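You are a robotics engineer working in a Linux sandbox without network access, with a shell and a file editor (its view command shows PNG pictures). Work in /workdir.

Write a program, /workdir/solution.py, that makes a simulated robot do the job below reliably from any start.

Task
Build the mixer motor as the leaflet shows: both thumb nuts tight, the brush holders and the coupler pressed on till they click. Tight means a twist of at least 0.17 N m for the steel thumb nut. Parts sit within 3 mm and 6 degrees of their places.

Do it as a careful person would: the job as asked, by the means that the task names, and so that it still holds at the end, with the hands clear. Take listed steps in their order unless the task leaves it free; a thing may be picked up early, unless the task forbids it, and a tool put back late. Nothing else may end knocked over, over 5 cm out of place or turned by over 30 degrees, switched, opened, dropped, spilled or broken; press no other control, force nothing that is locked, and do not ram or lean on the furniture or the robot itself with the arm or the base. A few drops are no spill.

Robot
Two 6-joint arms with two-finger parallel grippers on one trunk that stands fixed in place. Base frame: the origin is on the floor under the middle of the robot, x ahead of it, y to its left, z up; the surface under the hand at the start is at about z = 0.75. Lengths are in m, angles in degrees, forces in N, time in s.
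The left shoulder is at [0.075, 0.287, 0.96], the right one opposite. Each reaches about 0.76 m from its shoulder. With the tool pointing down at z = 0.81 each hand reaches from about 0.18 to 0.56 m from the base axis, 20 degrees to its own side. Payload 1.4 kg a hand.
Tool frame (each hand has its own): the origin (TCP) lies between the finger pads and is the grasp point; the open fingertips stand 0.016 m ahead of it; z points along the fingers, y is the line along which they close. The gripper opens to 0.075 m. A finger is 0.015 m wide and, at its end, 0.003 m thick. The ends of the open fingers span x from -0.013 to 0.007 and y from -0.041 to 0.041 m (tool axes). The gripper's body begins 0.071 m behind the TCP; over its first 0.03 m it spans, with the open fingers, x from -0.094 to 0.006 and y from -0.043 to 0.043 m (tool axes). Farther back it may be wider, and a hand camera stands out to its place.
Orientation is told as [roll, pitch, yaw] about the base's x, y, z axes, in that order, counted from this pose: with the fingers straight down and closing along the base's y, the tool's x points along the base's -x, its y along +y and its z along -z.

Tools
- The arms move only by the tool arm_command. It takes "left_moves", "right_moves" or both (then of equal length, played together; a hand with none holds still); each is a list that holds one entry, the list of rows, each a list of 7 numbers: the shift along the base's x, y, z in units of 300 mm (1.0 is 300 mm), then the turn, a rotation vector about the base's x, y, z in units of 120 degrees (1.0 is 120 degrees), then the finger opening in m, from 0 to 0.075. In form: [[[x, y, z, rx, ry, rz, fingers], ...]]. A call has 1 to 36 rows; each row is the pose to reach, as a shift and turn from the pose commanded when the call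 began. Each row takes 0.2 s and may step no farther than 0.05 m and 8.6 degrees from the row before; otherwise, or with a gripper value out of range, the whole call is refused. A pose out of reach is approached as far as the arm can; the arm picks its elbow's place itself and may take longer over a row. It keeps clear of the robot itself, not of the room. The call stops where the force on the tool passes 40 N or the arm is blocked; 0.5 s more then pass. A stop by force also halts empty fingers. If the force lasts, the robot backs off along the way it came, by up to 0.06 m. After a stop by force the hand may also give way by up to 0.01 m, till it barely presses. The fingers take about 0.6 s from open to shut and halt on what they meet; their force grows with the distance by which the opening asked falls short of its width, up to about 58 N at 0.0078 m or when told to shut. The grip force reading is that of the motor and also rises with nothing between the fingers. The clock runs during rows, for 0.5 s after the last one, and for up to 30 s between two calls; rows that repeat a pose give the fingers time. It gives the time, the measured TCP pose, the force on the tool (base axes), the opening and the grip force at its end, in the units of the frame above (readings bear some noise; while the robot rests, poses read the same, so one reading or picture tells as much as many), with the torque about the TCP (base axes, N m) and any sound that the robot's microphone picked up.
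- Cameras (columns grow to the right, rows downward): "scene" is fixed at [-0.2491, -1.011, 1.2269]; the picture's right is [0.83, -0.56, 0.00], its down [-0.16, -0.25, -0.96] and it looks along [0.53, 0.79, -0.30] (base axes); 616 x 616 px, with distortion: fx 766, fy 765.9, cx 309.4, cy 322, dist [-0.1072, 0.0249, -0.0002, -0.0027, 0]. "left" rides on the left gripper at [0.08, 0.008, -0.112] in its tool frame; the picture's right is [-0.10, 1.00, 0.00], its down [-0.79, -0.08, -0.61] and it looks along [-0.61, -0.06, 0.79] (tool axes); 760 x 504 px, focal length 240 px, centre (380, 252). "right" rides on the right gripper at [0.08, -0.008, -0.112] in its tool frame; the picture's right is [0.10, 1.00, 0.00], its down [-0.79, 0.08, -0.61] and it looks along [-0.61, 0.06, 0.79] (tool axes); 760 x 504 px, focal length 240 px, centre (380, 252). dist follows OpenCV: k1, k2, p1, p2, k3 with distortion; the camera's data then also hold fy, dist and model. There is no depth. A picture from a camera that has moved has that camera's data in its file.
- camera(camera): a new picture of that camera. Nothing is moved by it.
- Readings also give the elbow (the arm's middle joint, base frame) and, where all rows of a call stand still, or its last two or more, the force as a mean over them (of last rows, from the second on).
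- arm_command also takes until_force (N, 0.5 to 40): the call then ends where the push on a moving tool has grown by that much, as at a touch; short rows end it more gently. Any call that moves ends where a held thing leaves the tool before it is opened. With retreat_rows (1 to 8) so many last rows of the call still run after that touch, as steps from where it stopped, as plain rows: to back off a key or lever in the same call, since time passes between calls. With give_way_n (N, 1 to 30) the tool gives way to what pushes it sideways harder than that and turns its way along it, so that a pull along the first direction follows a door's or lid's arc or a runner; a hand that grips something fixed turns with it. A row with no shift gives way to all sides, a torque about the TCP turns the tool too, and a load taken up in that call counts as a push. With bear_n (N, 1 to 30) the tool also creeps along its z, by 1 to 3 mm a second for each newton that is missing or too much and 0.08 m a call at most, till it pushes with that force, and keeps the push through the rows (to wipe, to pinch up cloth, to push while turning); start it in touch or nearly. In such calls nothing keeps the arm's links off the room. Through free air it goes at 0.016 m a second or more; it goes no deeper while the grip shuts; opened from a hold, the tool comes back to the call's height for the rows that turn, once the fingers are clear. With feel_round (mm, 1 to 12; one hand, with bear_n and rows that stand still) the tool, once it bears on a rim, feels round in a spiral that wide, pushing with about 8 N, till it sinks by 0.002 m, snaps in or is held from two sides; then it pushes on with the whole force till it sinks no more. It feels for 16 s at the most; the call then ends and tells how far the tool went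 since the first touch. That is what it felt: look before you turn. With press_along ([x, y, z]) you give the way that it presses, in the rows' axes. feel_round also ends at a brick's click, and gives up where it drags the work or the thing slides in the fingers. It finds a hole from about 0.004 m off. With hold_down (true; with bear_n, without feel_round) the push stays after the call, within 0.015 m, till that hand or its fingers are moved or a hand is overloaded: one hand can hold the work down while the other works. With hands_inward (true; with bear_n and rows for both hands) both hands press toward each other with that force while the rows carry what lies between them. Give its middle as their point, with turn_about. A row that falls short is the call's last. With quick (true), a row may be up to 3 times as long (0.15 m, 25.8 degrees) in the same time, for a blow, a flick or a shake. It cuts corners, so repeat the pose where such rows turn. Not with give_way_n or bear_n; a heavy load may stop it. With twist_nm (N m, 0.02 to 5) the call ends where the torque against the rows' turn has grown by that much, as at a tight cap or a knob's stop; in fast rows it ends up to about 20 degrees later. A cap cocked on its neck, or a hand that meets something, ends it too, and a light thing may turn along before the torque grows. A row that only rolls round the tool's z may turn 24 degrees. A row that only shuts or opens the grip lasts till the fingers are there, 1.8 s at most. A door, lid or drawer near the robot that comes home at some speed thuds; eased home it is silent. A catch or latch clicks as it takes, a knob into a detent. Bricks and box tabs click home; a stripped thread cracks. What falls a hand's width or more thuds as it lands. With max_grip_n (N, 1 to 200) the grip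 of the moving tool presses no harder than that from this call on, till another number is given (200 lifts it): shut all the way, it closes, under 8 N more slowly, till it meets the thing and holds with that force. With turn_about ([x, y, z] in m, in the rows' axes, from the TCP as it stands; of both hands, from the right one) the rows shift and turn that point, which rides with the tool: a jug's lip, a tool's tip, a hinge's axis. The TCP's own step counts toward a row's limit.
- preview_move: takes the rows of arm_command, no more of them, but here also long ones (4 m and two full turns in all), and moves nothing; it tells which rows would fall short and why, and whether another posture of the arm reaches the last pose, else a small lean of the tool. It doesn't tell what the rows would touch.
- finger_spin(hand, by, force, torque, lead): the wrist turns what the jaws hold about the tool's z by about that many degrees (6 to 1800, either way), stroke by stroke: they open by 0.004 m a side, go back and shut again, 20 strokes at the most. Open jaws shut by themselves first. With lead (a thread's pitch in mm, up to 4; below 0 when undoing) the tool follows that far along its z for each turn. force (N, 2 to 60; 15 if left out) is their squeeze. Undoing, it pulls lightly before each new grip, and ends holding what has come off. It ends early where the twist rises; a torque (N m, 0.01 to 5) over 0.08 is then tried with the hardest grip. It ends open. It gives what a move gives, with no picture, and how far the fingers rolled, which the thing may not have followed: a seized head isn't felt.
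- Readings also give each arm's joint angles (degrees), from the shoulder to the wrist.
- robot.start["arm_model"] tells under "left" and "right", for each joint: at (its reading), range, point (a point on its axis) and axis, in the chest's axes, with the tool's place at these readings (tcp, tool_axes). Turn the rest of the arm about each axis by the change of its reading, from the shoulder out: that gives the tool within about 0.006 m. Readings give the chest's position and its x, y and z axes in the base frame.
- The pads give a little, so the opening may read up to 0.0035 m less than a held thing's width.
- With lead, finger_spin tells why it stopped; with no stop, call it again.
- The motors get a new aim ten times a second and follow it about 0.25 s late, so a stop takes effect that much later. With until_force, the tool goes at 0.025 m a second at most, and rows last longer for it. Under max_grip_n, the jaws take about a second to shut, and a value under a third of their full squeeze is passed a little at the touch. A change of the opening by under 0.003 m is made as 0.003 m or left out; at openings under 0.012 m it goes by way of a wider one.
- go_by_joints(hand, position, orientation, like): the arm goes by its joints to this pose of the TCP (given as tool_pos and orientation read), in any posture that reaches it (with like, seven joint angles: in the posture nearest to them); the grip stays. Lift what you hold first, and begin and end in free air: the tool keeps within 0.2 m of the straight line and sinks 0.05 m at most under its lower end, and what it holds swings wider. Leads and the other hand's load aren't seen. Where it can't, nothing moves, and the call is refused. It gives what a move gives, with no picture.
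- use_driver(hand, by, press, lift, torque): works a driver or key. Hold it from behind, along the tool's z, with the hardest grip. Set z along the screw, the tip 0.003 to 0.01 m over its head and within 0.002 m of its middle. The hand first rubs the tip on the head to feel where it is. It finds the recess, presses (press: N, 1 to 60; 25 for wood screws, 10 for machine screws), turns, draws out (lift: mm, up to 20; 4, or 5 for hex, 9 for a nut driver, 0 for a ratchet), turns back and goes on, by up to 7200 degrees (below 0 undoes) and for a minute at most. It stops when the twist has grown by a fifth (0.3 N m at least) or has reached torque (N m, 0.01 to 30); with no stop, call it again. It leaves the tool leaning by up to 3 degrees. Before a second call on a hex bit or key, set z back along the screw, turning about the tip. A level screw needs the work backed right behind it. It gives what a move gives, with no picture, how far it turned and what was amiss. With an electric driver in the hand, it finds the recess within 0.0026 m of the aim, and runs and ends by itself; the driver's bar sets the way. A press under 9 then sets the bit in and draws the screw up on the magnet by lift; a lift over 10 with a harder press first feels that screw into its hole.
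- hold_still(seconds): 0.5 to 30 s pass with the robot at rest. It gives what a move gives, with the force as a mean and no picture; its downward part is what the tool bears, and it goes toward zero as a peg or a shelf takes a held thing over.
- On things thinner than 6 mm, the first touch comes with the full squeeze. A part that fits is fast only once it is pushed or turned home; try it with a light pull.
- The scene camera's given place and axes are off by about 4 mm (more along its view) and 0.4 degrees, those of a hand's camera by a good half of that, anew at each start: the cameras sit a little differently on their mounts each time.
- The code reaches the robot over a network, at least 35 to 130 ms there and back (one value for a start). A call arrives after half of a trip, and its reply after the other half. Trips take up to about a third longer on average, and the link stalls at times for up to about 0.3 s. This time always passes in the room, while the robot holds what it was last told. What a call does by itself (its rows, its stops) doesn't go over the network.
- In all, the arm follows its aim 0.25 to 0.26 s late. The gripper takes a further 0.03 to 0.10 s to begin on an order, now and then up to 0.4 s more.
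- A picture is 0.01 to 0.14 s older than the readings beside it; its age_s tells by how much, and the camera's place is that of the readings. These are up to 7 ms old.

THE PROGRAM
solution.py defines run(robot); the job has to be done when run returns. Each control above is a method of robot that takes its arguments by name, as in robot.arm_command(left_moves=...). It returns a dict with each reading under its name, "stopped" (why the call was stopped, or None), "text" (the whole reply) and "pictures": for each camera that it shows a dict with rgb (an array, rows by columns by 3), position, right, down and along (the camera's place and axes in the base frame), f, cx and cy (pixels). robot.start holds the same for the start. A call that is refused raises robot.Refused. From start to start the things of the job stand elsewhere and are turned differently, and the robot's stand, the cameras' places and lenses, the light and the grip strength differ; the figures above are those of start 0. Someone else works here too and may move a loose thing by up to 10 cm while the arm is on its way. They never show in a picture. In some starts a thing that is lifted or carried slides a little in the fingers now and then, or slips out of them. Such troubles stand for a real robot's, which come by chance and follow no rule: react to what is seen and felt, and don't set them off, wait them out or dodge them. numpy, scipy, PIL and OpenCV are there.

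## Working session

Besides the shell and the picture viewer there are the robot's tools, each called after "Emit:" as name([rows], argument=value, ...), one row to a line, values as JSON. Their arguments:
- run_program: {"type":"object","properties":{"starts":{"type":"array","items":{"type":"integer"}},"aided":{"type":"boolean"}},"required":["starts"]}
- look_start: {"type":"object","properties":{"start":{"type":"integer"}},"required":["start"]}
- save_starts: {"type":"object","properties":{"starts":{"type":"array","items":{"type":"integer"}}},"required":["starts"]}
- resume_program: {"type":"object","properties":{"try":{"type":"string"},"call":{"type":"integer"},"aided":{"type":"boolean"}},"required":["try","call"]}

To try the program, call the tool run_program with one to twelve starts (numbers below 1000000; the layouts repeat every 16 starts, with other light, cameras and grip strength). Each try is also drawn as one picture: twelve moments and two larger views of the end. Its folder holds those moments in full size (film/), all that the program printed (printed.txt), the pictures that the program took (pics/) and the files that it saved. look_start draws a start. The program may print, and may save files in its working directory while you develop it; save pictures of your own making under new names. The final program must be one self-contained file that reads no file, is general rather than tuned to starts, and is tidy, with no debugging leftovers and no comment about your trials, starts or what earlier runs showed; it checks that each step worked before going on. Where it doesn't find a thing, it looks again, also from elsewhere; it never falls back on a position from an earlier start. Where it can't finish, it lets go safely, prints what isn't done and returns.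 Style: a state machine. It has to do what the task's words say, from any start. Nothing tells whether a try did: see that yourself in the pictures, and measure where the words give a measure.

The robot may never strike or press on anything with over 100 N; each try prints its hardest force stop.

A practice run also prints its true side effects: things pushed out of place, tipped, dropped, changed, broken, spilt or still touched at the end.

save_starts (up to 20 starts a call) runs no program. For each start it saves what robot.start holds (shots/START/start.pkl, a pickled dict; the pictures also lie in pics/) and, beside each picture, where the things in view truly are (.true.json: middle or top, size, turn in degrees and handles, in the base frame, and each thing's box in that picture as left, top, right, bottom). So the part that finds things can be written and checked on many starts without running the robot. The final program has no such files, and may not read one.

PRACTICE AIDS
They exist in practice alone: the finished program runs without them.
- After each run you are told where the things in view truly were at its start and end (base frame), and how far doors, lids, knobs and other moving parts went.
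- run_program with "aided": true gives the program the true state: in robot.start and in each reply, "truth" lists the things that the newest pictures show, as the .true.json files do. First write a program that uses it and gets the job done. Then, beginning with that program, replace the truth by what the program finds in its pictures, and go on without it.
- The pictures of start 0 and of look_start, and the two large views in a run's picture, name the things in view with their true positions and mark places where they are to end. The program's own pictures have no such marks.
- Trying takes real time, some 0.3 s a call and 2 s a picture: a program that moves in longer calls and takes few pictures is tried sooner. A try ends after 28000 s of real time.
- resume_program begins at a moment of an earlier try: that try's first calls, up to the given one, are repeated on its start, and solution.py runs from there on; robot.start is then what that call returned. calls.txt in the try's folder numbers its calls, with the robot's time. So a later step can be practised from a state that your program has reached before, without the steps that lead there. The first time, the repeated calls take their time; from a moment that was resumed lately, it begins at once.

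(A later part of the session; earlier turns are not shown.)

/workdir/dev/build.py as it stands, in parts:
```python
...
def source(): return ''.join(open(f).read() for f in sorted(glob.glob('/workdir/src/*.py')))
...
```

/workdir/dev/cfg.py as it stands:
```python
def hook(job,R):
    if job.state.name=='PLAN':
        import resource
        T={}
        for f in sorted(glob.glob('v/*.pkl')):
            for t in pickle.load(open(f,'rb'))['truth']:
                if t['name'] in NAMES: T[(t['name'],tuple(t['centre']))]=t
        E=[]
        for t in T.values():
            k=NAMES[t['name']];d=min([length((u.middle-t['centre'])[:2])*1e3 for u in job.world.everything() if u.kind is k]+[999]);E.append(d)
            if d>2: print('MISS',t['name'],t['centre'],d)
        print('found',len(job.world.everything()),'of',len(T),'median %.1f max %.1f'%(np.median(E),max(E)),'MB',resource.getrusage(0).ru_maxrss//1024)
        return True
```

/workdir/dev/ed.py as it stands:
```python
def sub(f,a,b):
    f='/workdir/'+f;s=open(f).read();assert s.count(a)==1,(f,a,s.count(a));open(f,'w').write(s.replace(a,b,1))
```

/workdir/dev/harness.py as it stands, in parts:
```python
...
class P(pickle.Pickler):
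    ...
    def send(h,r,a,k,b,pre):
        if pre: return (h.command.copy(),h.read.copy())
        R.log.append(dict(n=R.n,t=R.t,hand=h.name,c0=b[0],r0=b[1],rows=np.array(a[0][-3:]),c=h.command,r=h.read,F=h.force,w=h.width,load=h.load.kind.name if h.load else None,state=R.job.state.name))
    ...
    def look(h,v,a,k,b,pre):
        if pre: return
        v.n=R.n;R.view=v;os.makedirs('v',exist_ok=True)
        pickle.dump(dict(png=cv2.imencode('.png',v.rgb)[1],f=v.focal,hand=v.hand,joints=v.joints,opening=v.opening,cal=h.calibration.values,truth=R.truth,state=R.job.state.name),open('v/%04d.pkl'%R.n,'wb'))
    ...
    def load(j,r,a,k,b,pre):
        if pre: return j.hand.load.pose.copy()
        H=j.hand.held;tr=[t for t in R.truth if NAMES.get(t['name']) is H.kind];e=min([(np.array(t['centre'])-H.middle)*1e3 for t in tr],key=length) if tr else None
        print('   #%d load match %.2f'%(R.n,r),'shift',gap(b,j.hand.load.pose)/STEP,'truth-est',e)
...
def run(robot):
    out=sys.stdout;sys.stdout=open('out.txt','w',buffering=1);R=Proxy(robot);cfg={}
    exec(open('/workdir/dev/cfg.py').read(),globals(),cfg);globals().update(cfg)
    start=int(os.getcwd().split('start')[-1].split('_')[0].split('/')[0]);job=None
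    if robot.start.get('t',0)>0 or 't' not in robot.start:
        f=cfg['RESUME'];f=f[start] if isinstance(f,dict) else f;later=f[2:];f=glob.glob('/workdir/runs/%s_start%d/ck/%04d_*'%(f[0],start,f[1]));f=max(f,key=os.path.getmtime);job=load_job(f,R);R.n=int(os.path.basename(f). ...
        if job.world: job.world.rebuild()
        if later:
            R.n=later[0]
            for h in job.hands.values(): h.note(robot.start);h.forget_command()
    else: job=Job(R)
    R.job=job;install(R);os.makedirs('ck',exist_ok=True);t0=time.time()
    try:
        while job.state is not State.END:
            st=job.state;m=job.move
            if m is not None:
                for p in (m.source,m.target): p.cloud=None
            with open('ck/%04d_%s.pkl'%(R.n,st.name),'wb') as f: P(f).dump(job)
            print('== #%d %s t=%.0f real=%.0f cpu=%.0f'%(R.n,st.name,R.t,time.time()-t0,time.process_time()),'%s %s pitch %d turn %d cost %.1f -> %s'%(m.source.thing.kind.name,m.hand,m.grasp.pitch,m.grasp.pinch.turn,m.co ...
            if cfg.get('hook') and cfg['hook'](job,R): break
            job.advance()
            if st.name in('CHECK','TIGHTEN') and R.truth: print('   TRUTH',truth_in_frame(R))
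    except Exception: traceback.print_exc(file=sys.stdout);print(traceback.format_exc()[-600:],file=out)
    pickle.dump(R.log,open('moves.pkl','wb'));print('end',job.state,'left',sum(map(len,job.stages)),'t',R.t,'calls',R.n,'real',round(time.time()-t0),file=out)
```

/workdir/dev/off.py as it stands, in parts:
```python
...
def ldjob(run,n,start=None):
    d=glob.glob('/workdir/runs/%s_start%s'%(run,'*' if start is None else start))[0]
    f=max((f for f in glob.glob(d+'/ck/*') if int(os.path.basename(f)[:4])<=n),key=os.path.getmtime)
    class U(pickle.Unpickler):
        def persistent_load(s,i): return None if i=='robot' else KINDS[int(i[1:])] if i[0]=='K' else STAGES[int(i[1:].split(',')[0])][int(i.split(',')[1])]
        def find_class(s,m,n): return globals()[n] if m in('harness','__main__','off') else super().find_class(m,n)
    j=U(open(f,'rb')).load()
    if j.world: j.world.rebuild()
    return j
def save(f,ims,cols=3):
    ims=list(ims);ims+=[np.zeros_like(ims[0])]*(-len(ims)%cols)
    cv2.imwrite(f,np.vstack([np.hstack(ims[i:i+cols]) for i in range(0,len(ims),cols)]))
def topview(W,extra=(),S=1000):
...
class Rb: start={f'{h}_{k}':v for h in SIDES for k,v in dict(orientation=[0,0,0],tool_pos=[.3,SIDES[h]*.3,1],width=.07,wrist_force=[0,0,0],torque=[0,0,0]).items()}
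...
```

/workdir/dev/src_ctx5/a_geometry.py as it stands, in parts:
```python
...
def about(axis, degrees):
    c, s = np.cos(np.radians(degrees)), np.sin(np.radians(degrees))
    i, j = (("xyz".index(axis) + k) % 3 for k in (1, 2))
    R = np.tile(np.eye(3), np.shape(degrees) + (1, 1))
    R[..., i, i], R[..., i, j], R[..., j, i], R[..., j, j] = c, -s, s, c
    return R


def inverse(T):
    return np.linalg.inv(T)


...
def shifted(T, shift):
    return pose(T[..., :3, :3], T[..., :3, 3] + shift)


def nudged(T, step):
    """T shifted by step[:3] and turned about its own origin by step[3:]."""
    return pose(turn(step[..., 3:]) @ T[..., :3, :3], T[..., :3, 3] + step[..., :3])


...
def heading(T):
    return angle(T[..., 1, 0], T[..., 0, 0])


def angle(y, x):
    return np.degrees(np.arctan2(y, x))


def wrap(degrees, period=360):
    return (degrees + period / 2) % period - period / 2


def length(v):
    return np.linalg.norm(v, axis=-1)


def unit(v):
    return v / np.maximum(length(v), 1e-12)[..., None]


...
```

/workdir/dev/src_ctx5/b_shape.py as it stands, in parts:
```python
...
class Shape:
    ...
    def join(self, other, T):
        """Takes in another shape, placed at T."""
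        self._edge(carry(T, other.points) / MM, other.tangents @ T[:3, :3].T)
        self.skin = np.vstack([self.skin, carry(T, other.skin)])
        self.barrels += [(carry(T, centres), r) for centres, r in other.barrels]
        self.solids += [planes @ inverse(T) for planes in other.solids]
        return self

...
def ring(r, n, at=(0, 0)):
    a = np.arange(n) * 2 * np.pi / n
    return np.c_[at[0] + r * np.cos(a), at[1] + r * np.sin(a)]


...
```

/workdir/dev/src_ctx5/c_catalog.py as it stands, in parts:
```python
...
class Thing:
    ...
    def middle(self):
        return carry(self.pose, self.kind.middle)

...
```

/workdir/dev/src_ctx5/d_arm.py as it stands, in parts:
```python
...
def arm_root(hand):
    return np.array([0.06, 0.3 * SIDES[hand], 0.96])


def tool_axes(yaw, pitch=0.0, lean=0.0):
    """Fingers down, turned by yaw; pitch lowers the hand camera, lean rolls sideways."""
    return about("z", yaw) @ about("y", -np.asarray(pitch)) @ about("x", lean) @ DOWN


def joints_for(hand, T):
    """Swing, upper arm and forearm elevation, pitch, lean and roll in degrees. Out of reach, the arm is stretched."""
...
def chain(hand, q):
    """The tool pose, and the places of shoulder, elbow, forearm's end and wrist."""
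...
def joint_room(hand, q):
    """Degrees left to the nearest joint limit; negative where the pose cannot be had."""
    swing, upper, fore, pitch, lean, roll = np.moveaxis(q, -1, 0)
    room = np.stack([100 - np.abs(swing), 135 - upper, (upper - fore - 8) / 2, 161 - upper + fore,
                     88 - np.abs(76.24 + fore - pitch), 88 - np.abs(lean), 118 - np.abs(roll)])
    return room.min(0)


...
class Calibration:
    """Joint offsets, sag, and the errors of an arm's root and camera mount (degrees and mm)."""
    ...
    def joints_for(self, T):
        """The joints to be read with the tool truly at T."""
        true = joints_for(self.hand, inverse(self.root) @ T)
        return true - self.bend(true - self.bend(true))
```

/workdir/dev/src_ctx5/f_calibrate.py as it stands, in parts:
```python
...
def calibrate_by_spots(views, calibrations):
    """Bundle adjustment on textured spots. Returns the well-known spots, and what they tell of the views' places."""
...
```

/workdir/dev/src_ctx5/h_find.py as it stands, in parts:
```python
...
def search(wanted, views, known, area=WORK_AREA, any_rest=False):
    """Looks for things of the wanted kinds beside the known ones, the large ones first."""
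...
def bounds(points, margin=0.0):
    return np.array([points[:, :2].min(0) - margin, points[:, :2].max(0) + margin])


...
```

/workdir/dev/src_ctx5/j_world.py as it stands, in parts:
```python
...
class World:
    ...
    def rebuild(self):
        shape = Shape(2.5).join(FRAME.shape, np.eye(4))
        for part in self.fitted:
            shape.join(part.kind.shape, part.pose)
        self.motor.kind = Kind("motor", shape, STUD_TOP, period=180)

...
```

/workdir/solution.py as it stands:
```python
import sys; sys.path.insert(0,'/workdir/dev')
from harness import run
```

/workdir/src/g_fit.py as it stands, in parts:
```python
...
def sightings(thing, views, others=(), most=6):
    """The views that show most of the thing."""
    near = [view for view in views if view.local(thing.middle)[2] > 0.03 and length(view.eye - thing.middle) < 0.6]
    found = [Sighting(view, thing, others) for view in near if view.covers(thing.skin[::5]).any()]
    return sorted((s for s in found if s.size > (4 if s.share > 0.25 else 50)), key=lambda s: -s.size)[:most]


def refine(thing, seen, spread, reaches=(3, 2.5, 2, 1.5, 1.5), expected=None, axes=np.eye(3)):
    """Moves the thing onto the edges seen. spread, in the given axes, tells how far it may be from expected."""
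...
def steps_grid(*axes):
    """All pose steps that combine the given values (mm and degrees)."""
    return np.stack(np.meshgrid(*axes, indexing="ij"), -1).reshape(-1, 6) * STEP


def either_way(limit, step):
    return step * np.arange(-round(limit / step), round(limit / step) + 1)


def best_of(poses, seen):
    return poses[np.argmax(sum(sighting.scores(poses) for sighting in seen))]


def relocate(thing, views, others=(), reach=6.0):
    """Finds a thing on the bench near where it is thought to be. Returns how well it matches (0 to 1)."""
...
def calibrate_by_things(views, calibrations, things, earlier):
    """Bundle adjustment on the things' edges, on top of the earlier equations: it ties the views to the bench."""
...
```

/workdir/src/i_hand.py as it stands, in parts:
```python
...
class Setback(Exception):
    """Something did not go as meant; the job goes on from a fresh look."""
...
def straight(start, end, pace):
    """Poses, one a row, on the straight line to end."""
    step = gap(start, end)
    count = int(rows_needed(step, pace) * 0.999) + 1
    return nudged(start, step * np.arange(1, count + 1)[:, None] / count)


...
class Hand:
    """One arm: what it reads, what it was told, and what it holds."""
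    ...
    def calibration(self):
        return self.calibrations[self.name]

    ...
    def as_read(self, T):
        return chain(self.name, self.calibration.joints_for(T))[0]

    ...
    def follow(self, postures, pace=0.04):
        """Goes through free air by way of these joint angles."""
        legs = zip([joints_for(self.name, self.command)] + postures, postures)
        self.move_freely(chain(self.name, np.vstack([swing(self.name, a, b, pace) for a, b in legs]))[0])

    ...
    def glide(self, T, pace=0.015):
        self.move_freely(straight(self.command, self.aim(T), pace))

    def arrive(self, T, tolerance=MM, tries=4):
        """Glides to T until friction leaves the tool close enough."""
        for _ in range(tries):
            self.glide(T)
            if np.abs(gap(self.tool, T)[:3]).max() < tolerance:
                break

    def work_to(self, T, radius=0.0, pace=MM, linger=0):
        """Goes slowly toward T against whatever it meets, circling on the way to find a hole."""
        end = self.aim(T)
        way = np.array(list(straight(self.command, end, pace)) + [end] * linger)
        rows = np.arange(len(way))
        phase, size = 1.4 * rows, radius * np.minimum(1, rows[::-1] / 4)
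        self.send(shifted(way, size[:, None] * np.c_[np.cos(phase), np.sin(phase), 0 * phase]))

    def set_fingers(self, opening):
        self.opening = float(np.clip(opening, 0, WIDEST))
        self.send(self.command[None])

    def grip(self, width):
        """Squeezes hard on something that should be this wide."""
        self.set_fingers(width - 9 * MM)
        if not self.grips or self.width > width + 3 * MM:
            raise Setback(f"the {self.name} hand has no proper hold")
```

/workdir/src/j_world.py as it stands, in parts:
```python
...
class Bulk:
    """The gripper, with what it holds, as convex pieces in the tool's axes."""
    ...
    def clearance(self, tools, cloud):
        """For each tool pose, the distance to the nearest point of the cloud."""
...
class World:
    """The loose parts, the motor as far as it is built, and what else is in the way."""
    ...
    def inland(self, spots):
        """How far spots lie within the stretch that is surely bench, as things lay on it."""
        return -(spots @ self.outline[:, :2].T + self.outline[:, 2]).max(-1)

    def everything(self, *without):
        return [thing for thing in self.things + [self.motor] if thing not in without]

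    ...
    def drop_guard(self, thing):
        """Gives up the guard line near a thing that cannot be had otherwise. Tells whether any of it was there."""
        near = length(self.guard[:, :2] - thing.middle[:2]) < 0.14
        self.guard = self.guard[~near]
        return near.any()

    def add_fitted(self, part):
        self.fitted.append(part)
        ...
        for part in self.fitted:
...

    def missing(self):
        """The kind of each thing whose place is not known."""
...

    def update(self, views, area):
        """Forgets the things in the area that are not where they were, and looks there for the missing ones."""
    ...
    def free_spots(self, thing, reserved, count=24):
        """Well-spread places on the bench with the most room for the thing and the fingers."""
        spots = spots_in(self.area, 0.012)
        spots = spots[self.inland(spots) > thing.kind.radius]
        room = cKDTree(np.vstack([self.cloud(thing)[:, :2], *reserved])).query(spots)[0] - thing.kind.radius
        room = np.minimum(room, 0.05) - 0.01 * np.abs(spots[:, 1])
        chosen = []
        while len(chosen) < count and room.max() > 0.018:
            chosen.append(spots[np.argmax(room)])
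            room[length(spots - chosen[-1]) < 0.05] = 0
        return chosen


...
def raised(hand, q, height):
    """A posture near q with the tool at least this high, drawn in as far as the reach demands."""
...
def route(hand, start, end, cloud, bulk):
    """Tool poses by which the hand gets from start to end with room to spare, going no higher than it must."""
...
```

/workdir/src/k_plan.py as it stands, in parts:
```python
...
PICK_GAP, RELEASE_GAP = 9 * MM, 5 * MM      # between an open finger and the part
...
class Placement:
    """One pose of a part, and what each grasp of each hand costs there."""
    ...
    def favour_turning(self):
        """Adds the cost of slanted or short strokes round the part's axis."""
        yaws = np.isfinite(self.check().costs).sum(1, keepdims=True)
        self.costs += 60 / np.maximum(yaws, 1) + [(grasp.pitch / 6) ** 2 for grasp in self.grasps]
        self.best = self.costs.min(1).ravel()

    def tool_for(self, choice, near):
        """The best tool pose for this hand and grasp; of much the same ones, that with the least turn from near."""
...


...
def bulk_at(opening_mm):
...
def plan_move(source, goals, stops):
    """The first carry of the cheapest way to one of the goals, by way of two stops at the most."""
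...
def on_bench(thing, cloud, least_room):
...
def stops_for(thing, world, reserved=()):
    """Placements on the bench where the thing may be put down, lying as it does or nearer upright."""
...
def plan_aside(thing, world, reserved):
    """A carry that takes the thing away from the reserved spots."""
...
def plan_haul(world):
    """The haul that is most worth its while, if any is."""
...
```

```bash
cd /workdir; cat > src/l_job.py <<'E'


# ---------------------------------------------------------------- the leaflet's steps

@dataclass(eq=False)
class Step:
    kind: Kind
    seat: tuple             # where the part's origin belongs, in mm in the frame's axes
    gates: tuple            # its heights where it has to find a hole or a pin
    release: float = 0      # how far over the seat it may be let go

    @property
    def bottom(self):
        return self.seat[2] + self.release

    @property
    def top(self):
        """A height at which the part passes over the motor."""
        return max(self.gates[0], STUD_TOP) + 15

    def pose(self, height=None):
        x, y, z = self.seat
        return pose(position=np.array([x, y, z if height is None else height]) * MM)


SHAFT_TOP = 141
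STAGES = [
    [Step(BEARING, (0, 0, 19), (24,), release=2)],
    [Step(HOLDER, (0, side * SOCKET_Y, 21), (30,)) for side in (1, -1)],
    [Step(BRASS, (side * STUD_X, 0, 14), (STUD_TOP,)) for side in (1, -1)],
    [Step(STATOR, (0, 0, 45.7), (STUD_TOP - 6.3,))],
    [Step(ARMATURE, (0, 0, 18), (80, 44, 29))],
    [Step(BLUE, (side * STUD_X, 0, 72), (STUD_TOP,)) for side in (1, -1)],
    [Step(BRIDGE, (0, 0, 92), (SHAFT_TOP, STUD_TOP))],
    [Step(NUT, (side * STUD_X, 0, 99.6), (STUD_TOP,), release=3.4) for side in (1, -1)],
    [Step(BEARING, (0, 0, 100), (SHAFT_TOP, 105), release=2)],
    [Step(FAN, (0, 0, 110), (SHAFT_TOP,))],
    [Step(COUPLER, (0, 0, 129), (SHAFT_TOP,))],
]


def seat_of(step, world, cloud):
    part = Thing(step.kind, world.motor.pose @ step.pose(step.bottom))
    seat = Placement(part, (step.top - step.bottom) * MM, RELEASE_GAP, 0.5 * MM, cloud)
    if step.kind is NUT:
        seat.favour_turning()
    return seat


def plan_step(steps, world):
    """The cheapest next carry toward one of the steps, and that step if the carry completes it."""
    moves = []
    for thing in (thing for thing in world.things if thing.kind is steps[0].kind):
        cloud = world.cloud(thing)
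        seats = {seat_of(step, world, cloud): step for step in steps}
        move = plan_move(on_bench(thing, cloud, 3 * MM), list(seats), lambda: stops_for(thing, world))
        if move:
            moves.append((move, seats.get(move.target)))
    return min(moves, key=lambda pair: pair[0].cost, default=(None, None))


def plan_room(thing, world):
    """A carry that takes a neighbour away from the thing or from the motor."""
    crowded_spots = np.array([thing.middle[:2], world.motor.middle[:2]])
    reserved = np.vstack([ring(radius, 12, spot) for spot in crowded_spots for radius in (0.03, 0.07)])
    distances = {other: (length(crowded_spots - other.middle[:2]) - [0, 0.04]).min() for other in world.things if other is not thing}
    for other in sorted(distances, key=distances.get):
        move = distances[other] < 0.1 and other.kind is not BOARD and plan_aside(other, world, [reserved])
        if move:
            return move
    return None


# ---------------------------------------------------------------- places to look from

# x, y (to the hand's own side), yaw, pitch and lean of the tool for a look round the whole bench
SURVEY = [(0.30, 0.34, 0, 0, 0), (0.45, 0.36, 0, 25, 0), (0.42, 0.44, -75, 5, 0), (0.36, 0.26, 0, 5, 25),
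          (0.43, 0.26, -85, 0, 0), (0.45, 0.20, 0, 25, 0), (0.41, 0.08, -95, 5, 10), (0.43, 0.03, -10, 25, 0),
          (0.30, 0.08, -20, 0, 0), (0.38, 0.13, 55, 5, -10), (0.43, 0.30, 75, 0, -10), (0.36, 0.30, 10, 10, -25)]
# outward and sideways shift, yaw and pitch of the tool for a look round one place
CLOSE_UP = [(-0.09, 0, 0, 0), (-0.02, 0.09, -50, 0), (0.04, 0.04, 30, 15), (0.04, -0.04, -30, 15), (-0.02, -0.09, 50, 0)]


def survey_pose(hand, x, y, yaw, pitch, lean, height):
    side = SIDES[hand]
    return pose(tool_axes(side * yaw, pitch, side * lean), [x, side * y, height])


def parking(hand):
    return survey_pose(hand, 0.24, 0.45, 30, 0, 0, 1.0)


def close_ups(place, height):
    """The nearer hand, and tool poses that show the place from several sides."""
    hand = min(SIDES, key=lambda name: length(place - arm_root(name)))
    bearing = angle(*(place - arm_root(hand))[1::-1])
    for out, aside, yaw, pitch in CLOSE_UP:
        T = pose(tool_axes(bearing + yaw, pitch), np.append(place[:2], height) + about("z", bearing) @ [out, aside, 0])
        yield hand, chain(hand, raised(hand, joints_for(hand, T), height))[0]


# ---------------------------------------------------------------- the job

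AS_SEEN = np.array([20, 20, 1.5, 0.25, 0.25, 20])       # as ON_BENCH, with the camera's error
IN_HAND = np.array([0.6, 0.4, 0.6, 0.3, 1.0, 0.3])      # how far a held part may have shifted, in the tool's axes
ON_MOTOR = np.array([0.7, 0.7, 3, 1.5, 1.5, 3])
SLIDES = steps_grid(either_way(7.5, 1.5), [0], either_way(10.5, 1.5), [0], either_way(24, 4), [0])
SEEK_RADII = (2.0, 2.5, 3.0, 3.5, 2.5, 4.0, 3.0, 4.5)   # mm, one for each try at a hole
TIGHT = 0.31            # N m as read, well over 0.17 N m and the wrist's own friction
PATIENCE = 8            # setbacks in a row before giving up


class State(Enum):
    SURVEY = auto()
    PLAN = auto()
    FIND = auto()
    HAUL = auto()
    PICK = auto()
    SET_DOWN = auto()
    FIT = auto()
    TIGHTEN = auto()
    CHECK = auto()
    RECOVER = auto()
    FINISH = auto()
    END = auto()


class Job:
    """The state machine: each state is a method that returns the next state."""

    def __init__(self, robot):
        self.robot = robot
        self.calibrations = {name: Calibration(name) for name in SIDES}
        self.hands = {name: Hand(robot, name, self.calibrations) for name in SIDES}
        self.hand = None        # the one that is not parked
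        self.world = self.hauling = self.move = self.step = self.spin = None
        self.doubt = None       # a place where things may not be as they are thought to be
        self.stages = [list(stage) for stage in STAGES]
        self.setbacks = self.carries = self.hauls = 0
        self.state = State.SURVEY

    def advance(self):
        try:
            self.state = getattr(self, self.state.name.lower())()
        except (Setback, self.robot.Refused) as trouble:
            print(f"Setback in {self.state.name}: {trouble}")
            self.setbacks += 1
            self.state = State.RECOVER if self.setbacks <= PATIENCE else State.FINISH

    # ------------------------------------------------------------ getting about

    def travel(self, goal):
        hand = self.hand
        bulk = Bulk(max(hand.width, hand.opening), hand.load)
        tools = route(hand.name, hand.tool, goal, self.world.cloud(), bulk)
        hand.follow(list(hand.calibration.joints_for(tools)))

    def use(self, name):
        if self.hand is not None and self.hand.name != name:
            self.travel(parking(self.hand.name))
        self.hand = self.hands[name]
        return self.hand

    def back_off(self):
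        """Straight up, till the hand and its load are over what stands around."""
        hand = self.hand
        cloud = np.vstack([thing.skin for thing in self.world.everything()])
        top = cloud[length(cloud[:, :2] - hand.tool[:2, 3]) < 0.07, 2].max(initial=BENCH + 0.03) - BENCH
        rise = top + 0.015 - Bulk(hand.width, hand.load).height(hand.tool)
        if rise > 0:
            hand.send(straight(hand.command, hand.aim(shifted(hand.tool, rise * UP)), 0.012))

    # ------------------------------------------------------------ looking

    def look_round(self, viewpoints):
        views = []
        for name, T in viewpoints:
            if bulk_at(75).clearance(T[None], self.world.cloud())[0] > 0.015:
                self.use(name)
                self.travel(T)
                views.append(self.hand.look())
        return views

    def see_load(self, view):
        """Corrects how the part sits in the fingers, also after it has slid."""
        hand, others = self.hand, self.world.everything()
        if not hand.grips:
            raise Setback(f"the {hand.load.kind.name} has left the fingers")
        held = Thing(hand.load.kind, view.tool @ hand.load.pose)
        seen = sightings(held, [view], others)
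        match = refine(held, seen, IN_HAND, axes=view.tool[:3, :3])
        if seen:
            slid = Thing(held.kind, best_of(view.tool @ nudged(np.eye(4), SLIDES) @ hand.load.pose, seen))
            slid_match = refine(slid, sightings(slid, [view], others), IN_HAND, axes=view.tool[:3, :3])
            if slid_match > match + 0.12:
                held, match = slid, slid_match
        hand.load.pose = inverse(view.tool) @ held.pose
        return match

    def see_motor(self, view):
        motor, before = self.world.motor, self.world.motor.pose
        others = self.world.things + ([self.hand.held] if self.hand.load else [])
        for reach in (4, 16):
            motor.pose = before
            relocate(motor, [view], others, reach)
            match = refine(motor, sightings(motor, [view], others), AS_SEEN, (2, 1.5, 1.5), motor.settled)
            if match > FOUND:
                return match
        motor.pose, self.doubt = before, before[:3, 3]
        raise Setback("the motor is not where it was")

    def see_work(self):
        view = self.hand.look()
        self.see_load(view)
        self.see_motor(view)

    # ------------------------------------------------------------ finding and planning

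    def survey(self):
        for hand in self.hands.values():
            if hand.read[2, 3] < 0.95:
                hand.glide(shifted(hand.tool, (0.96 - hand.read[2, 3]) * UP), 0.03)
            hand.opening = 0.03
            hand.follow([joints_for(hand.name, parking(hand.name))])
        views = []
        for name, hand in self.hands.items():
            for place in SURVEY:
                hand.follow([joints_for(name, survey_pose(name, *place, 0.93 + 0.005 * self.setbacks))], 0.045)
                views.append(hand.look())
            hand.follow([joints_for(name, parking(name))])
        spots, equations = calibrate_by_spots(views, self.calibrations)
        things = search([kind for kind in KINDS for _ in range(kind.count)], views, [])
        if not any(thing.kind is FRAME for thing in things):
            raise Setback("the frame is not in sight")
        calibrate_by_things(views, self.calibrations, things, equations)
        self.world = World(things, spots)
        return State.FIND if self.world.missing() else State.PLAN

    def find(self):
        world, height = self.world, 0.9 + 0.005 * self.setbacks
        if self.doubt is not None:
            views = self.look_round(close_ups(self.doubt, height))
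            if views:
                world.update(views, bounds(self.doubt[None], 0.15))
            self.doubt = None
        if set(world.missing()) - {BOARD}:
            views = self.look_round((name, survey_pose(name, *place, height + 0.02)) for name in SIDES for place in SURVEY)
            world.update(views, WORK_AREA)
        return State.PLAN

    def plan(self):
        self.stages = [stage for stage in self.stages if stage]
        if not self.stages:
            return State.FINISH
        world, steps = self.world, self.stages[0]
        parts = [thing for thing in world.things if thing.kind is steps[0].kind]
        if not parts:
            raise Setback(f"no {steps[0].kind.name} is in sight")
        self.carries += 1
        if self.carries > 2 * PATIENCE:
            return State.FINISH
        self.hauling = plan_haul(world) if not world.fitted and self.hauls < 3 else None
        if self.hauling and not self.hauling.blockers:
            return State.HAUL
        asides = (plan_aside(thing, world, [self.hauling.swept]) for thing in (self.hauling.blockers if self.hauling else []))
        self.move, self.step = next(filter(None, asides), None), None
        if not self.move:
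            self.move, self.step = plan_step(steps, world)
        if not self.move and world.drop_guard(parts[0]):
            return State.PLAN
        self.move = self.move or plan_room(parts[0], world)
        if not self.move:
            self.doubt = parts[0].middle
            raise Setback(f"no grasp brings the {steps[0].kind.name} to its place")
        return State.PICK

    # ------------------------------------------------------------ work on the bench

    def haul(self):
        hauling, motor, hand = self.hauling, self.world.motor, self.use(self.hauling.hand)
        on_frame, width = inverse(motor.pose) @ hauling.tool, PINCHES[FRAME][0].width * MM
        self.hauls += 1
        self.travel(chain(hand.name, raised(hand.name, joints_for(hand.name, hauling.tool), BENCH + 0.135))[0])
        self.see_motor(hand.look())
        hand.set_fingers(width + 2 * RELEASE_GAP)
        self.travel(shifted(motor.pose @ on_frame, 0.025 * UP))
        self.see_motor(hand.look())
        hand.arrive(shifted(motor.pose @ on_frame, 0.012 * UP), 1.5 * MM)
        hand.arrive(motor.pose @ on_frame)
        try:
            hand.grip(width)
            goal = shifted(motor.pose @ on_frame, hauling.shift)
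            hand.work_to(shifted(goal, 0.012 * unit(hauling.shift)), pace=6 * MM)
            hand.work_to(hand.tool, pace=6 * MM)
            motor.pose = hand.tool @ inverse(on_frame)
            motor.pose = motor.settled
        finally:
            hand.set_fingers(width + 2 * RELEASE_GAP)
        hand.glide(shifted(hand.tool, 0.03 * UP))
        self.see_motor(hand.look())
        self.back_off()
        return State.PLAN

    def pick(self):
        move, hand, thing = self.move, self.use(self.move.hand), self.move.source.thing
        tool = move.source.tool_for(move.choice, hand.tool)
        on_thing, others = inverse(thing.pose) @ tool, self.world.everything(thing)
        self.doubt = thing.middle
        self.travel(shifted(tool, move.source.rise * UP))
        if relocate(thing, [hand.look()], others, 8) < FOUND:
            raise Setback(f"the {thing.kind.name} is not where it was")
        hand.opening = min(move.grasp.width + 2 * PICK_GAP, WIDEST)
        tool = thing.pose @ on_thing
        hand.arrive(shifted(tool, (move.source.rise - 0.008) * UP), 2 * MM, 2)
        hand.glide(shifted(tool, 0.004 * UP), 0.01)
        hand.arrive(tool)
        try:
            hand.grip(move.grasp.width)
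        except Setback:
            hand.set_fingers(move.grasp.width + 2 * PICK_GAP)
            raise
        view = hand.look()
        relocate(thing, [view], others, 3)
        self.world.things.remove(thing)
        self.doubt = None
        hand.load = Thing(thing.kind, inverse(view.tool) @ thing.pose @ on_thing @ inverse(move.grasp.tool))
        hand.glide(shifted(tool, move.source.rise * UP))
        return State.FIT if self.step else State.SET_DOWN

    def target_pose(self):
        move = self.move
        return move.target.tool_for(move.choice, self.hand.tool) @ inverse(move.grasp.tool)

    def set_down(self):
        hand, target, place = self.hand, self.move.target, self.target_pose()
        self.travel(shifted(place @ inverse(hand.load.pose), target.rise * UP))
        self.see_load(hand.look())
        tool = place @ inverse(hand.load.pose)
        for height in (target.rise - 0.012, 0.012, 0.004, 0.0, -0.0015):
            hand.glide(shifted(tool, height * UP))
        hand.load = None
        hand.set_fingers(self.move.grasp.width + 2 * PICK_GAP)
        thing = Thing(target.thing.kind, target.thing.settled, target.thing.rest)
        self.doubt = thing.middle
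        hand.glide(shifted(tool, target.rise * UP))
        if relocate(thing, [hand.look()], self.world.everything(), 8) < FOUND:
            raise Setback(f"the {thing.kind.name} is not where it was put")
        self.world.things.append(thing)
        self.doubt = None
        return State.PLAN

    # ------------------------------------------------------------ work on the motor

    def tool_at(self, height):
        """The tool's pose with the held part at this height over its seat's place."""
        return self.world.motor.pose @ self.step.pose(height) @ self.spin @ inverse(self.hand.load.pose)

    def height(self):
        return (inverse(self.world.motor.pose) @ self.hand.held.pose)[2, 3] / MM

    def off_axis(self):
        """The shift that would bring the held part over its seat."""
        return gap(self.hand.tool, self.tool_at(self.height()))[:3] * [1, 1, 0]

    def fit(self):
        hand, step = self.hand, self.step
        self.spin = pose((inverse(self.world.motor.pose) @ self.target_pose())[:3, :3])
        if step.kind is NUT:
            self.spin = pose(about("z", self.stroke()[0]))
        self.travel(self.tool_at(step.top))
        self.see_work()
        for gate in step.gates:
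            self.pass_gate(gate)
        if step.kind is NUT:
            return State.TIGHTEN
        if self.height() > step.bottom + 1 and step.kind not in (HOLDER, COUPLER):
            hand.work_to(self.tool_at(step.bottom - 2), pace=5 * MM, linger=1)
            self.see_work()
        return State.CHECK

    def pass_gate(self, gate):
        """Lowers the part in small circles till it finds its way; each try allows for the drift of the last."""
        hand, step, drift, clicks = self.hand, self.step, np.zeros(3), self.hand.clicks
        for attempt, radius in enumerate(SEEK_RADII):
            if gate == step.gates[0] and not attempt:
                hand.arrive(self.tool_at(gate + 7), 1.5 * MM)
            else:
                hand.work_to(self.tool_at(gate + 5), pace=5 * MM)
            self.see_work()
            hand.work_to(shifted(self.tool_at(max(gate - 8, step.bottom - 4)), drift), radius * MM, linger=5)
            self.see_work()
            miss = self.off_axis()
            if step.kind in (HOLDER, COUPLER):
                passed = hand.clicks > clicks or length(miss) < 1.6 * MM and self.press()
            elif step.kind is NUT:
                passed = length(miss) < 1.6 * MM and self.height() < gate - 1
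            else:
                passed = self.height() < max(gate - 4, step.bottom + 1)
            if passed:
                return
            drift = np.clip(drift + 0.7 * miss, -5 * MM, 5 * MM)
        raise Setback(f"the {step.kind.name} does not go in")

    def press(self):
        """Pushes ever harder on the held part. Tells whether it went home."""
        hand, seat, clicks = self.hand, self.step.seat[2], self.hand.clicks
        hand.work_to(self.tool_at(seat - 6), 2 * MM, 2 * MM, 2)
        for depth in range(14, 70, 9):
            if hand.clicks > clicks or hand.force[2] > 30:
                break
            hand.work_to(self.tool_at(seat - depth), pace=3 * MM)
        hand.work_to(self.tool_at(self.height() - 4), pace=6 * MM)
        self.see_work()
        return hand.clicks > clicks or self.height() < seat + 1

    def round_stud(self, yaws):
        return self.world.motor.pose @ self.step.pose() @ pose(about("z", yaws)) @ self.move.grasp.tool

    def stroke(self):
        """The angles of the longest clockwise turn that the hand has room for round a stud."""
        yaws = -np.arange(0, 720, 3.4)
        tools, cloud = self.round_stud(yaws), self.world.cloud()
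        room = bulk_at(35).clearance(tools, cloud[cloud[:, 2] > BENCH + STUD_TOP * MM])
        free = (joint_room(self.hand.name, joints_for(self.hand.name, tools)) > 10) & (room > 4 * MM)
        return max((part[1:] for part in np.split(yaws, np.flatnonzero(~free))), key=len)[::2]

    def tighten(self):
        hand, yaws, width = self.hand, self.stroke(), self.move.grasp.width
        lift, rise = hand.lag[2], (self.height() - self.step.seat[2]) * MM
        press = 4 * MM * (yaws[1:] > yaws[-3])

        def wind(angles, rises, **options):
            return hand.send(shifted(hand.as_read(self.round_stud(angles)), np.multiply.outer(rises, UP)), **options)

        for _ in np.arange(0, 4000, yaws[0] - yaws[-1]):
            if not wind(yaws[1:], rise + lift - press, twist_nm=0.2) and self.wrench():
                break
            rise = 0
            hand.set_fingers(width + 2 * RELEASE_GAP)
            now = heading(inverse(self.round_stud(0) @ inverse(self.move.grasp.tool)) @ hand.tool @ inverse(self.move.grasp.tool))
            wind(yaws[np.argmin(np.abs(wrap(yaws - now)))::-1], lift)
            lift += 0.5 * gap(hand.tool, self.round_stud(yaws[0]))[2]
            hand.grip(width)
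        else:
            raise Setback("the nut does not tighten")
        return State.CHECK

    def wrench(self):
        """Turns on in small steps. Tells whether the twist says that the nut is tight."""
        hand, twists = self.hand, []
        for _ in range(9):
            centre = (self.world.motor.pose @ self.step.pose())[:3, 3]
            further = pose(about("z", -5), centre) @ pose(position=-centre) @ hand.command
            hand.send(np.array([further] * 4))
            twists.append(hand.twist)
            if len(twists) > 1 and np.mean(twists[-2:]) > TIGHT:
                return True
        return np.mean(twists[-4:]) > 0.8 * TIGHT

    def check(self):
        hand, step, world = self.hand, self.step, self.world
        hand.load = None
        hand.set_fingers(self.move.grasp.width + 2 * RELEASE_GAP)
        hand.glide(shifted(hand.tool, min(self.move.target.rise, 0.05) * UP))
        view = hand.look()
        self.see_motor(view)
        self.see_fitted(view)
        world.add_fitted(Thing(step.kind, step.pose()))
        self.stages[0].remove(step)
        self.setbacks = self.carries = 0
        return State.PLAN

    def see_fitted(self, view):
        """How well the part shows on its way to the seat, and how high over the seat (mm)."""
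        step, others = self.step, self.world.everything()
        seat = self.world.motor.pose @ step.pose() @ self.spin
        rises = np.arange(-1, step.gates[0] - step.seat[2] + 2)
        part = Thing(step.kind, seat)
        seen = sightings(part, [view], others)
        if not seen:
            return 0, 0
        part.pose = best_of(shifted(seat, rises[:, None] * MM * UP), seen)
        match = refine(part, sightings(part, [view], others), ON_MOTOR)
        return match, gap(seat, part.pose)[2] / MM

    # ------------------------------------------------------------ after a setback, and at the end

    def recover(self):
        if self.world is None:
            return State.SURVEY
        hand = self.hand
        if hand is None:
            return State.FIND
        if hand.load and not hand.grips:
            self.doubt, hand.load = hand.held.middle, None
        self.back_off()
        if not hand.load:
            return State.FIND
        return State.FIT if self.step else State.SET_DOWN

    def finish(self):
        try:
            if self.hand:
                self.back_off()
                self.travel(parking(self.hand.name))
        except (Setback, self.robot.Refused) as trouble:
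            print(f"The hand could not be parked: {trouble}")
        left = [step.kind.name for stage in self.stages for step in stage]
        print("Not done: " + ", ".join(left) if left else "The motor is built.")
        return State.END


def run(robot):
    job = Job(robot)
    while job.state is not State.END:
        job.advance()
E
python3 - <<'E'
import sys; sys.path.insert(0,'dev')
from ed import sub
sub('dev/off.py','    if j.world: j.world.rebuild()\n','')
sub('dev/harness.py','        if job.world: job.world.rebuild()\n','')
E
cat > dev/t6.py <<'E'
from off import *
Rb.Refused=KeyError
for s in map(int,sys.argv[1:]):
    j=Job(Rb);j.world=W=world(s);out=[];t0=time.time()
    while len(out)<45:
        try: st=j.plan()
        except Setback as e:
            out.append(j.stages[0][0].kind.name[:5]+' FAIL');step=j.stages[0].pop();W.add_fitted(Thing(step.kind,step.pose()));W.things.remove([t for t in W.things if t.kind is step.kind][0]);continue
        if st is State.FINISH: break
        if st is State.PLAN: out.append('guard');continue
        if st is State.HAUL: W.motor.pose=shifted(W.motor.pose,j.hauling.shift);j.hauls+=1;out.append('HAUL');continue
        m=j.move;t=m.source.thing;out.append('%s %s%d %.0f%s'%(t.kind.name[:3],m.hand[0],m.grasp.pitch,m.cost,'' if j.step else '>'))
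        W.things.remove(t)
        if j.step:
            if t.kind is NUT: j.hand=j.hands[m.hand];y=j.stroke();out[-1]+=' s%d'%(y[0]-y[-1])
            W.add_fitted(Thing(t.kind,j.step.pose()));j.stages[0].remove(j.step);j.carries=0
        else: u=m.target.thing;W.things.append(Thing(u.kind,u.settled,u.rest))
    print(s,'%.0fs'%(time.time()-t0),'|'.join(out),flush=True)
E
cd dev; (python3 t6.py 0 1 2 3 4 5 6 7 > /tmp/o1 2>&1 &  python3 t6.py 8 9 10 11 12 13 14 15 > /tmp/o2 2>&1; wait); cat /tmp/o1 /tmp/o2
```

```text
0 32s bea l0 0>|bra r0 0>|HAUL|bea l-8 3|bru r-44 13>|bru r4 1|bru l-44 13>|bru l8 1|bra r0 1|bra l-12 1|sta l0 0|arm r20 1|blu r0 1|blu r-12 1|bri l0 0|thu l0 4 s170|thu r0 9>|thu l0 5 s108|bea r-8 2|fan l4 0|cou l24 2
1 42s fan l0 0>|blu r0 0>|HAUL|bea l-12 2|bru r0 16>|bru l56 12>|bru l0 1|bru r20 17>|bru r56 12>|bru l0 1|bra r-4 1|bra r24 2|sta l0 0|arm r20 1|blu r0 1|blu r16 2|bri l4 0|thu r4 6 s108|thu r0 8>|thu l0 4 s204|bea l20 3|fan l4 0|cou l-8 1
2 36s bea l40 6|bru r-44 12>|bru l0 1|bru r0 16>|bru r56 12>|bru l8 1|bra l0 1|bra l8 1|sta l0 0|arm l16 1|blu r4 1|blu l0 1|bri l8 0|thu l4 5 s163|thu l0 5 s108|bea l0 1|fan l8 0|cou l0 1
3 37s bea r40 6|bru l0 17>|bru l56 12>|bru r4 1|bru r90 18>|bru r56 13>|bru r16 2|bra r8 1|bra r16 1|sta r8 1|arm r20 1|blu r0 1|blu l24 2|bri l24 3|thu r4 6 s108|thu r12 11 s74|bea r12 2|fan l20 1|cou r20 2
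4 33s bea r40 6|bru l0 16>|bru l56 12>|bru r8 1|guard|bra r24 2>|thu l0 0>|cou l32 3>|brush FAIL|bra r-4 1|bra r16 2|sta r12 1|arm r20 1|blu r-4 1|blu r20 2|bri l4 7>|bri r-8 1|thu r4 6 s81|thu r16 15 s54|bea r28 4|fan l40 4|cou r32 3
5 33s HAUL|bea l-12 2|bru r-44 15>|bru r28 3|bru l-24 20>|bru l-44 12>|bru l0 1|bra l0 1|bra r36 4|sta l0 0|arm l32 3|blu l0 1|blu r-16 2|bri l4 0|thu r16 9>|thu l4 5 s197|thu r32 12>|thu l0 5 s74|bea l40 7|fan l16 1|cou l-8 1
6 27s bra l-16 1>|bra l0 0>|bea l40 6|bru r0 20>|bru l56 16>|bru l32 5|brush FAIL|bra l32 4|bra r40 5|stato FAIL|arm l48 7|blu l36 4|blu r40 6|thu l0 0>|bridg FAIL|thu l32 44 s61|thu r40 64 s47|bea l36 6|fan l36 5|cou l36 5
7 52s bea r-16 4|bru r-44 12>|bru r0 1|bru r8 17>|bru r56 12>|bru r0 1|bra r0 1|bra r4 1|sta l0 1|arm r8 0|blu r0 1|blu r0 1|bri r0 1|thu r0 4 s217|thu r0 5 s47|bea l12 2|fan r0 0|cou l-12 1
8 41s blu l0 0>|bru l0 0>|thu l0 0>|HAUL|bea l-8 2|bru l0 16>|bru l56 12>|bru l0 1|bru r4 16>|bru r56 12>|bru l0 1|bra l0 1|bra l0 1|sta l0 0|arm r16 1|blu l4 1|blu r0 1|bri l4 0|thu l0 4 s190|thu r0 5 s95|bea l0 1|fan l4 0|cou l0 1
9 35s blu r0 0>|bru l0 0>|HAUL|bea l-8 2|bru l56 12>|bru l0 1|bru l-44 13>|bru l0 1|bra r8 1|bra r24 2|sta l0 0|arm r20 1|blu l4 1|blu r4 1|bri l4 0|thu r0 6 s88|thu r20 9>|thu l0 4 s190|bea l0 1|fan l4 0|cou l-12 2
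10 36s bra r0 0>|bra r0 0>|bru r0 0>|HAUL|bea r-8 4|bru l-44 14>|bru r0 1|bru l0 17>|bru r-44 12>|bru r4 1|bra r0 1|bra r4 1|sta l32 4|arm r12 0|blu r24 2|blu r32 4|bri r4 0|thu r0 4 s170|thu r0 5 s108|bea r0 1|fan l28 3|cou r0 1
11 29s bea r0 0>|bru l0 0>|HAUL|bea r40 6|bru l56 12>|bru l4 1|bru r-44 14>|bru l12 2|bra r0 1|bra l4 1|sta l4 1|arm r20 1|blu r0 1|blu r-8 1|bri l12 1|thu l0 5 s108|thu r12 9 s54|bea l-4 1|fan l12 0|cou l-8 1
12 36s bea r0 0>|thu r0 0>|bra l0 0>|HAUL|bea r-12 2|bru r56 12>|bru l0 1|bru r-8 17>|bru r56 12>|bru r-4 1|bra l0 1|bra r20 2|sta l0 0|arm r20 1|blu r-4 1|blu r20 2|bri l4 0|thu l0 5 s108|thu r0 9>|thu l0 5 s88|bea l0 1|fan l8 0|cou l0 1
13 36s HAUL|bea l-8 5|bru r56 12>|bru l0 1|bru r-44 12>|bru l4 1|bra l0 1|bra l0 1|sta l-8 1|arm l12 0|blu l0 1|blu r0 1|bri l4 0|thu l0 4 s163|thu r4 9>|thu l0 5 s108|bea l0 1|fan l4 0|cou l0 1
14 35s bra l0 0>|HAUL|bea l40 6|bru r4 16>|bru r56 12>|bru l0 2|bru r-56 22>|bru l56 12>|bru l4 1|bra l0 1|bra r28 3|sta l0 0|arm l24 1|blu r-4 1|blu r28 3|bri l4 0|thu l0 4 s170|thu r8 7 s40|bea l0 1|fan l4 0|cou l-24 4
15 57s bea l0 5>|bea r-12 1|bru r0 16>|bru l56 12>|bru r0 1|bru l0 16>|bru l56 12>|bru r0 1|bra r0 1|bra r0 1|sta l0 4>|sta r0 0|arm r0 0|blu r0 1|blu r20 2|bri l0 4>|bri r0 0|thu r0 5 s210|thu l24 10>|thu r0 5 s74|bea l28 4|fan l32 3|cou l28 3
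```

```bash
cd /workdir/dev; cat > t16.py <<'E'
from off import *
L=pickle.load(open('../runs/024_start13/moves.pkl','rb'))
for l in L:
    if 405<=l['n']<=415 or 876<=l['n']<=890: print(l['n'],'cmd %.1f read %.1f'%(heading(l['c']),heading(l['r'])),'F',l['F'],'w %.1f'%(l['w']*1e3),'t %.1f'%l['t'])
E
python3 t16.py; grep -n -A9 'torque grew' ../runs/024_start13/out.txt | cut -c1-100 | tail -32
```

```text
405 cmd -168.3 read -168.6 F [ 3.2 -2.4  0.3] w 34.7 t 684.5
406 cmd -168.3 read -168.5 F [-1.   0.6 -0.3] w 23.8 t 685.4
407 cmd -179.4 read -179.4 F [ 2.5 -0.7  0.9] w 23.8 t 686.7
408 cmd 175.6 read 177.2 F [-0.4  0.2 -0.1] w 23.8 t 688.5
409 cmd 170.6 read 172.2 F [ 0.4 -0.9  0.6] w 23.4 t 689.9
410 cmd 165.6 read 167.4 F [ 1.6 -1.7  1.3] w 23.1 t 691.3
411 cmd 160.6 read 162.8 F [-0.3  0.7  0.4] w 23.1 t 692.7
412 cmd 155.6 read 158.4 F [ 0.4 -1.6  0.9] w 23.1 t 694.0
413 cmd 150.6 read 153.5 F [-1.2  0.1  0.5] w 23.1 t 695.4
414 cmd 145.6 read 148.8 F [ 0.9 -1.6 -1.1] w 23.4 t 696.8
415 cmd 145.6 read 146.1 F [-2.8  2.5 -0.1] w 35.3 t 697.8
876 cmd -137.4 read -135.4 F [-2.6 -5.4 -2.1] w 23.8 t 1267.8
877 cmd -142.4 read -140.7 F [ 0.2 -1.1 -0.2] w 23.8 t 1269.2
878 cmd -147.4 read -146.6 F [1.  1.6 0.4] w 23.4 t 1270.6
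879 cmd -152.4 read -150.7 F [1.8 0.4 1.8] w 23.4 t 1271.9
880 cmd -157.4 read -155.2 F [0.7 0.9 1.4] w 23.4 t 1273.3
881 cmd -157.4 read -156.3 F [-1.3 -2.  -0.2] w 35.3 t 1274.3
882 cmd -104.7 read -104.0 F [ 2.8  4.5 -0.6] w 35.3 t 1276.5
883 cmd -104.7 read -104.0 F [-3.6 -4.  -0.2] w 23.8 t 1277.4
884 cmd -105.8 read -105.8 F [-2.6 -3.1 -1.5] w 23.8 t 1278.3
885 cmd -110.8 read -108.8 F [1.9 0.9 0.6] w 23.8 t 1279.7
886 cmd -115.8 read -113.6 F [ 0.3 -1.1  0.7] w 23.4 t 1281.0
887 cmd -120.8 read -118.4 F [2.5 1.5 1. ] w 23.1 t 1282.4
888 cmd -125.8 read -122.7 F [ 1.1  0.4 -1.5] w 23.1 t 1283.8
889 cmd -130.8 read -127.5 F [-0.1 -1.1 -0.7] w 23.4 t 1285.2
890 cmd -130.8 read -129.2 F [-0.9 -0.5  0.3] w 35.3 t 1286.1
247:   #664 arm_command {'twist_nm': 0.2} stopped in row 3 (right hand): the torque grew by the amou
248-twist 0.27
249-twist 0.18
250-twist 0.15
251-twist 0.12
252-twist 0.22
253-twist 0.15
254-twist 0.19
255-twist 0.22
256-   #673 fingers 35.0 -> 35.3 0.0
--
406:   #872 arm_command {'twist_nm': 0.2} stopped in row 3 (right hand): the torque grew by the amou
407-twist 0.17
408-twist 0.25
409-twist 0.26
410-twist 0.23
411-twist 0.21
412-twist 0.09
413-twist 0.24
414-twist 0.27
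415-   #881 fingers 35.0 -> 35.3 0.1
--
418:   #884 arm_command {'twist_nm': 0.2} stopped in row 2 (right hand): the torque grew by the amou
419-twist 0.09
420-twist 0.15
421-twist 0.22
422-twist 0.27
423-twist 0.39
424-   TRUTH frame [0.42, 0.102] -96.0 t0: bearing (-0.9 -1.1 z0 19.0) t0 y-178; pillar (-39.3 0.9 z
425-== #889 CHECK t=1285 real=1258 cpu=4 
426-   #890 fingers 35.0 -> 35.3 0.1
427-   TRUTH frame [0.42, 0.102] -96.0 t0: bearing (-0.9 -1.1 z0 19.0) t0 y-178; pillar (-39.3 0.9 z
```

```bash
cd /workdir; python3 - <<'E'
import sys; sys.path.insert(0,'dev')
from ed import sub
s=open('src/l_job.py').read()
a=s.index('    def tighten(self):');b=s.index('    def check(self):')
s=s[:a]+'''    def tighten(self):
        """Spins the nut down stroke by stroke; once the twist has risen, goes on in steps and reads it."""
        hand, yaws, width = self.hand, self.stroke(), self.move.grasp.width
        lift, rise, snug = hand.lag[2], (self.height() - self.step.seat[2]) * MM, False
        press = 4 * MM * (yaws[1:] > yaws[-3])

        def wind(angles, rises, **options):
            return hand.send(shifted(hand.as_read(self.round_stud(angles)), np.multiply.outer(rises, UP)), **options)

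        for _ in np.arange(0, 4000, yaws[0] - yaws[-1]):
            if snug:
                twists = [0]
                for yaw in yaws[1:11]:
                    wind(np.full(4, yaw), lift)
                    twists.append(hand.twist)
                    if np.mean(twists[-2:]) > TIGHT:
                        return State.CHECK
                if np.mean(twists[-4:]) > 0.85 * TIGHT:       # the pads slip on the nut
                    return State.CHECK
                snug = np.mean(twists[-4:]) > 0.5 * TIGHT
            else:
                snug = not wind(yaws[1:], rise + lift - press, twist_nm=0.2)
            rise = 0
            hand.set_fingers(width + 2 * RELEASE_GAP)
            reached = np.argmin(length(gap(hand.tool, self.round_stud(yaws))[:, 3:]))
            wind(yaws[reached::-1], lift)
            lift += 0.5 * gap(hand.tool, self.round_stud(yaws[0]))[2]
            hand.grip(width)
        raise Setback("the nut does not tighten")

'''+s[b:]
open('src/l_job.py','w').write(s)
sub('src/k_plan.py','''        yaws = np.isfinite(self.check().costs).sum(1, keepdims=True)
        self.costs += 60 / np.maximum(yaws, 1) + [(grasp.pitch / 6) ** 2 for grasp in self.grasps]
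''','''        free = np.isfinite(self.check().costs)
        longest = np.cumprod([np.roll(free, k, 1) for k in range(14)], 0).sum(0).max(1, keepdims=True)
        self.costs += 60 / np.maximum(longest, 1) + [(grasp.pitch / 6) ** 2 for grasp in self.grasps]
''')
sub('src/j_world.py','''        spots = spots[self.inland(spots) > thing.kind.radius]
        room = cKDTree(np.vstack([self.cloud(thing)[:, :2], *reserved])).query(spots)[0] - thing.kind.radius
        room = np.minimum(room, 0.05) - 0.01 * np.abs(spots[:, 1])
        chosen = []
        while len(chosen) < count and room.max() > 0.018:
''','''        spots = spots[self.inland(spots) > thing.kind.radius - 0.01]
        room = cKDTree(np.vstack([self.cloud(thing)[:, :2], *reserved])).query(spots)[0]
        room = np.minimum(room - max(thing.kind.radius + 0.006, 0.032), 0.032) - 0.005 * np.abs(spots[:, 1])
        chosen = []
        while len(chosen) < count and room.max() > 0:
''')
E
cd dev; cat > t17.py <<'E'
from off import *
ims=[]
for l in map(int,sys.argv[1:]):
    W=world(l);h=plan_haul(W);ex=[]
    for b in h.blockers:
        sp=W.free_spots(b,[h.swept]);m=plan_aside(b,W,[h.swept]);src=on_bench(b,W.cloud(b),3*MM).check();print(l,b.kind.name,len(sp),m and (m.hand,m.cost),src.best.min());ex.append(np.array(sp).reshape(-1,2))
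    ims.append(topview(W,[h.swept]+ex,700))
save('/tmp/a.png',ims,2)
E
python3 t17.py 3 4 6 2>&1
```

```text
3 stator 3 ('right', np.float64(0.01770728602060334)) 0.007091429850226899
4 stator 2 ('right', np.float64(0.001571153414078097)) 6.778521025783353e-05
6 bridge 1 ('right', np.float64(0.22640288918036688)) 0.02064961239389839
6 brass pillar 21 ('left', np.float64(0.9905489617173497)) 0.5101865505524737
6 brass pillar 21 ('left', np.float64(0.06150585947147125)) 0.06149398595192539
```

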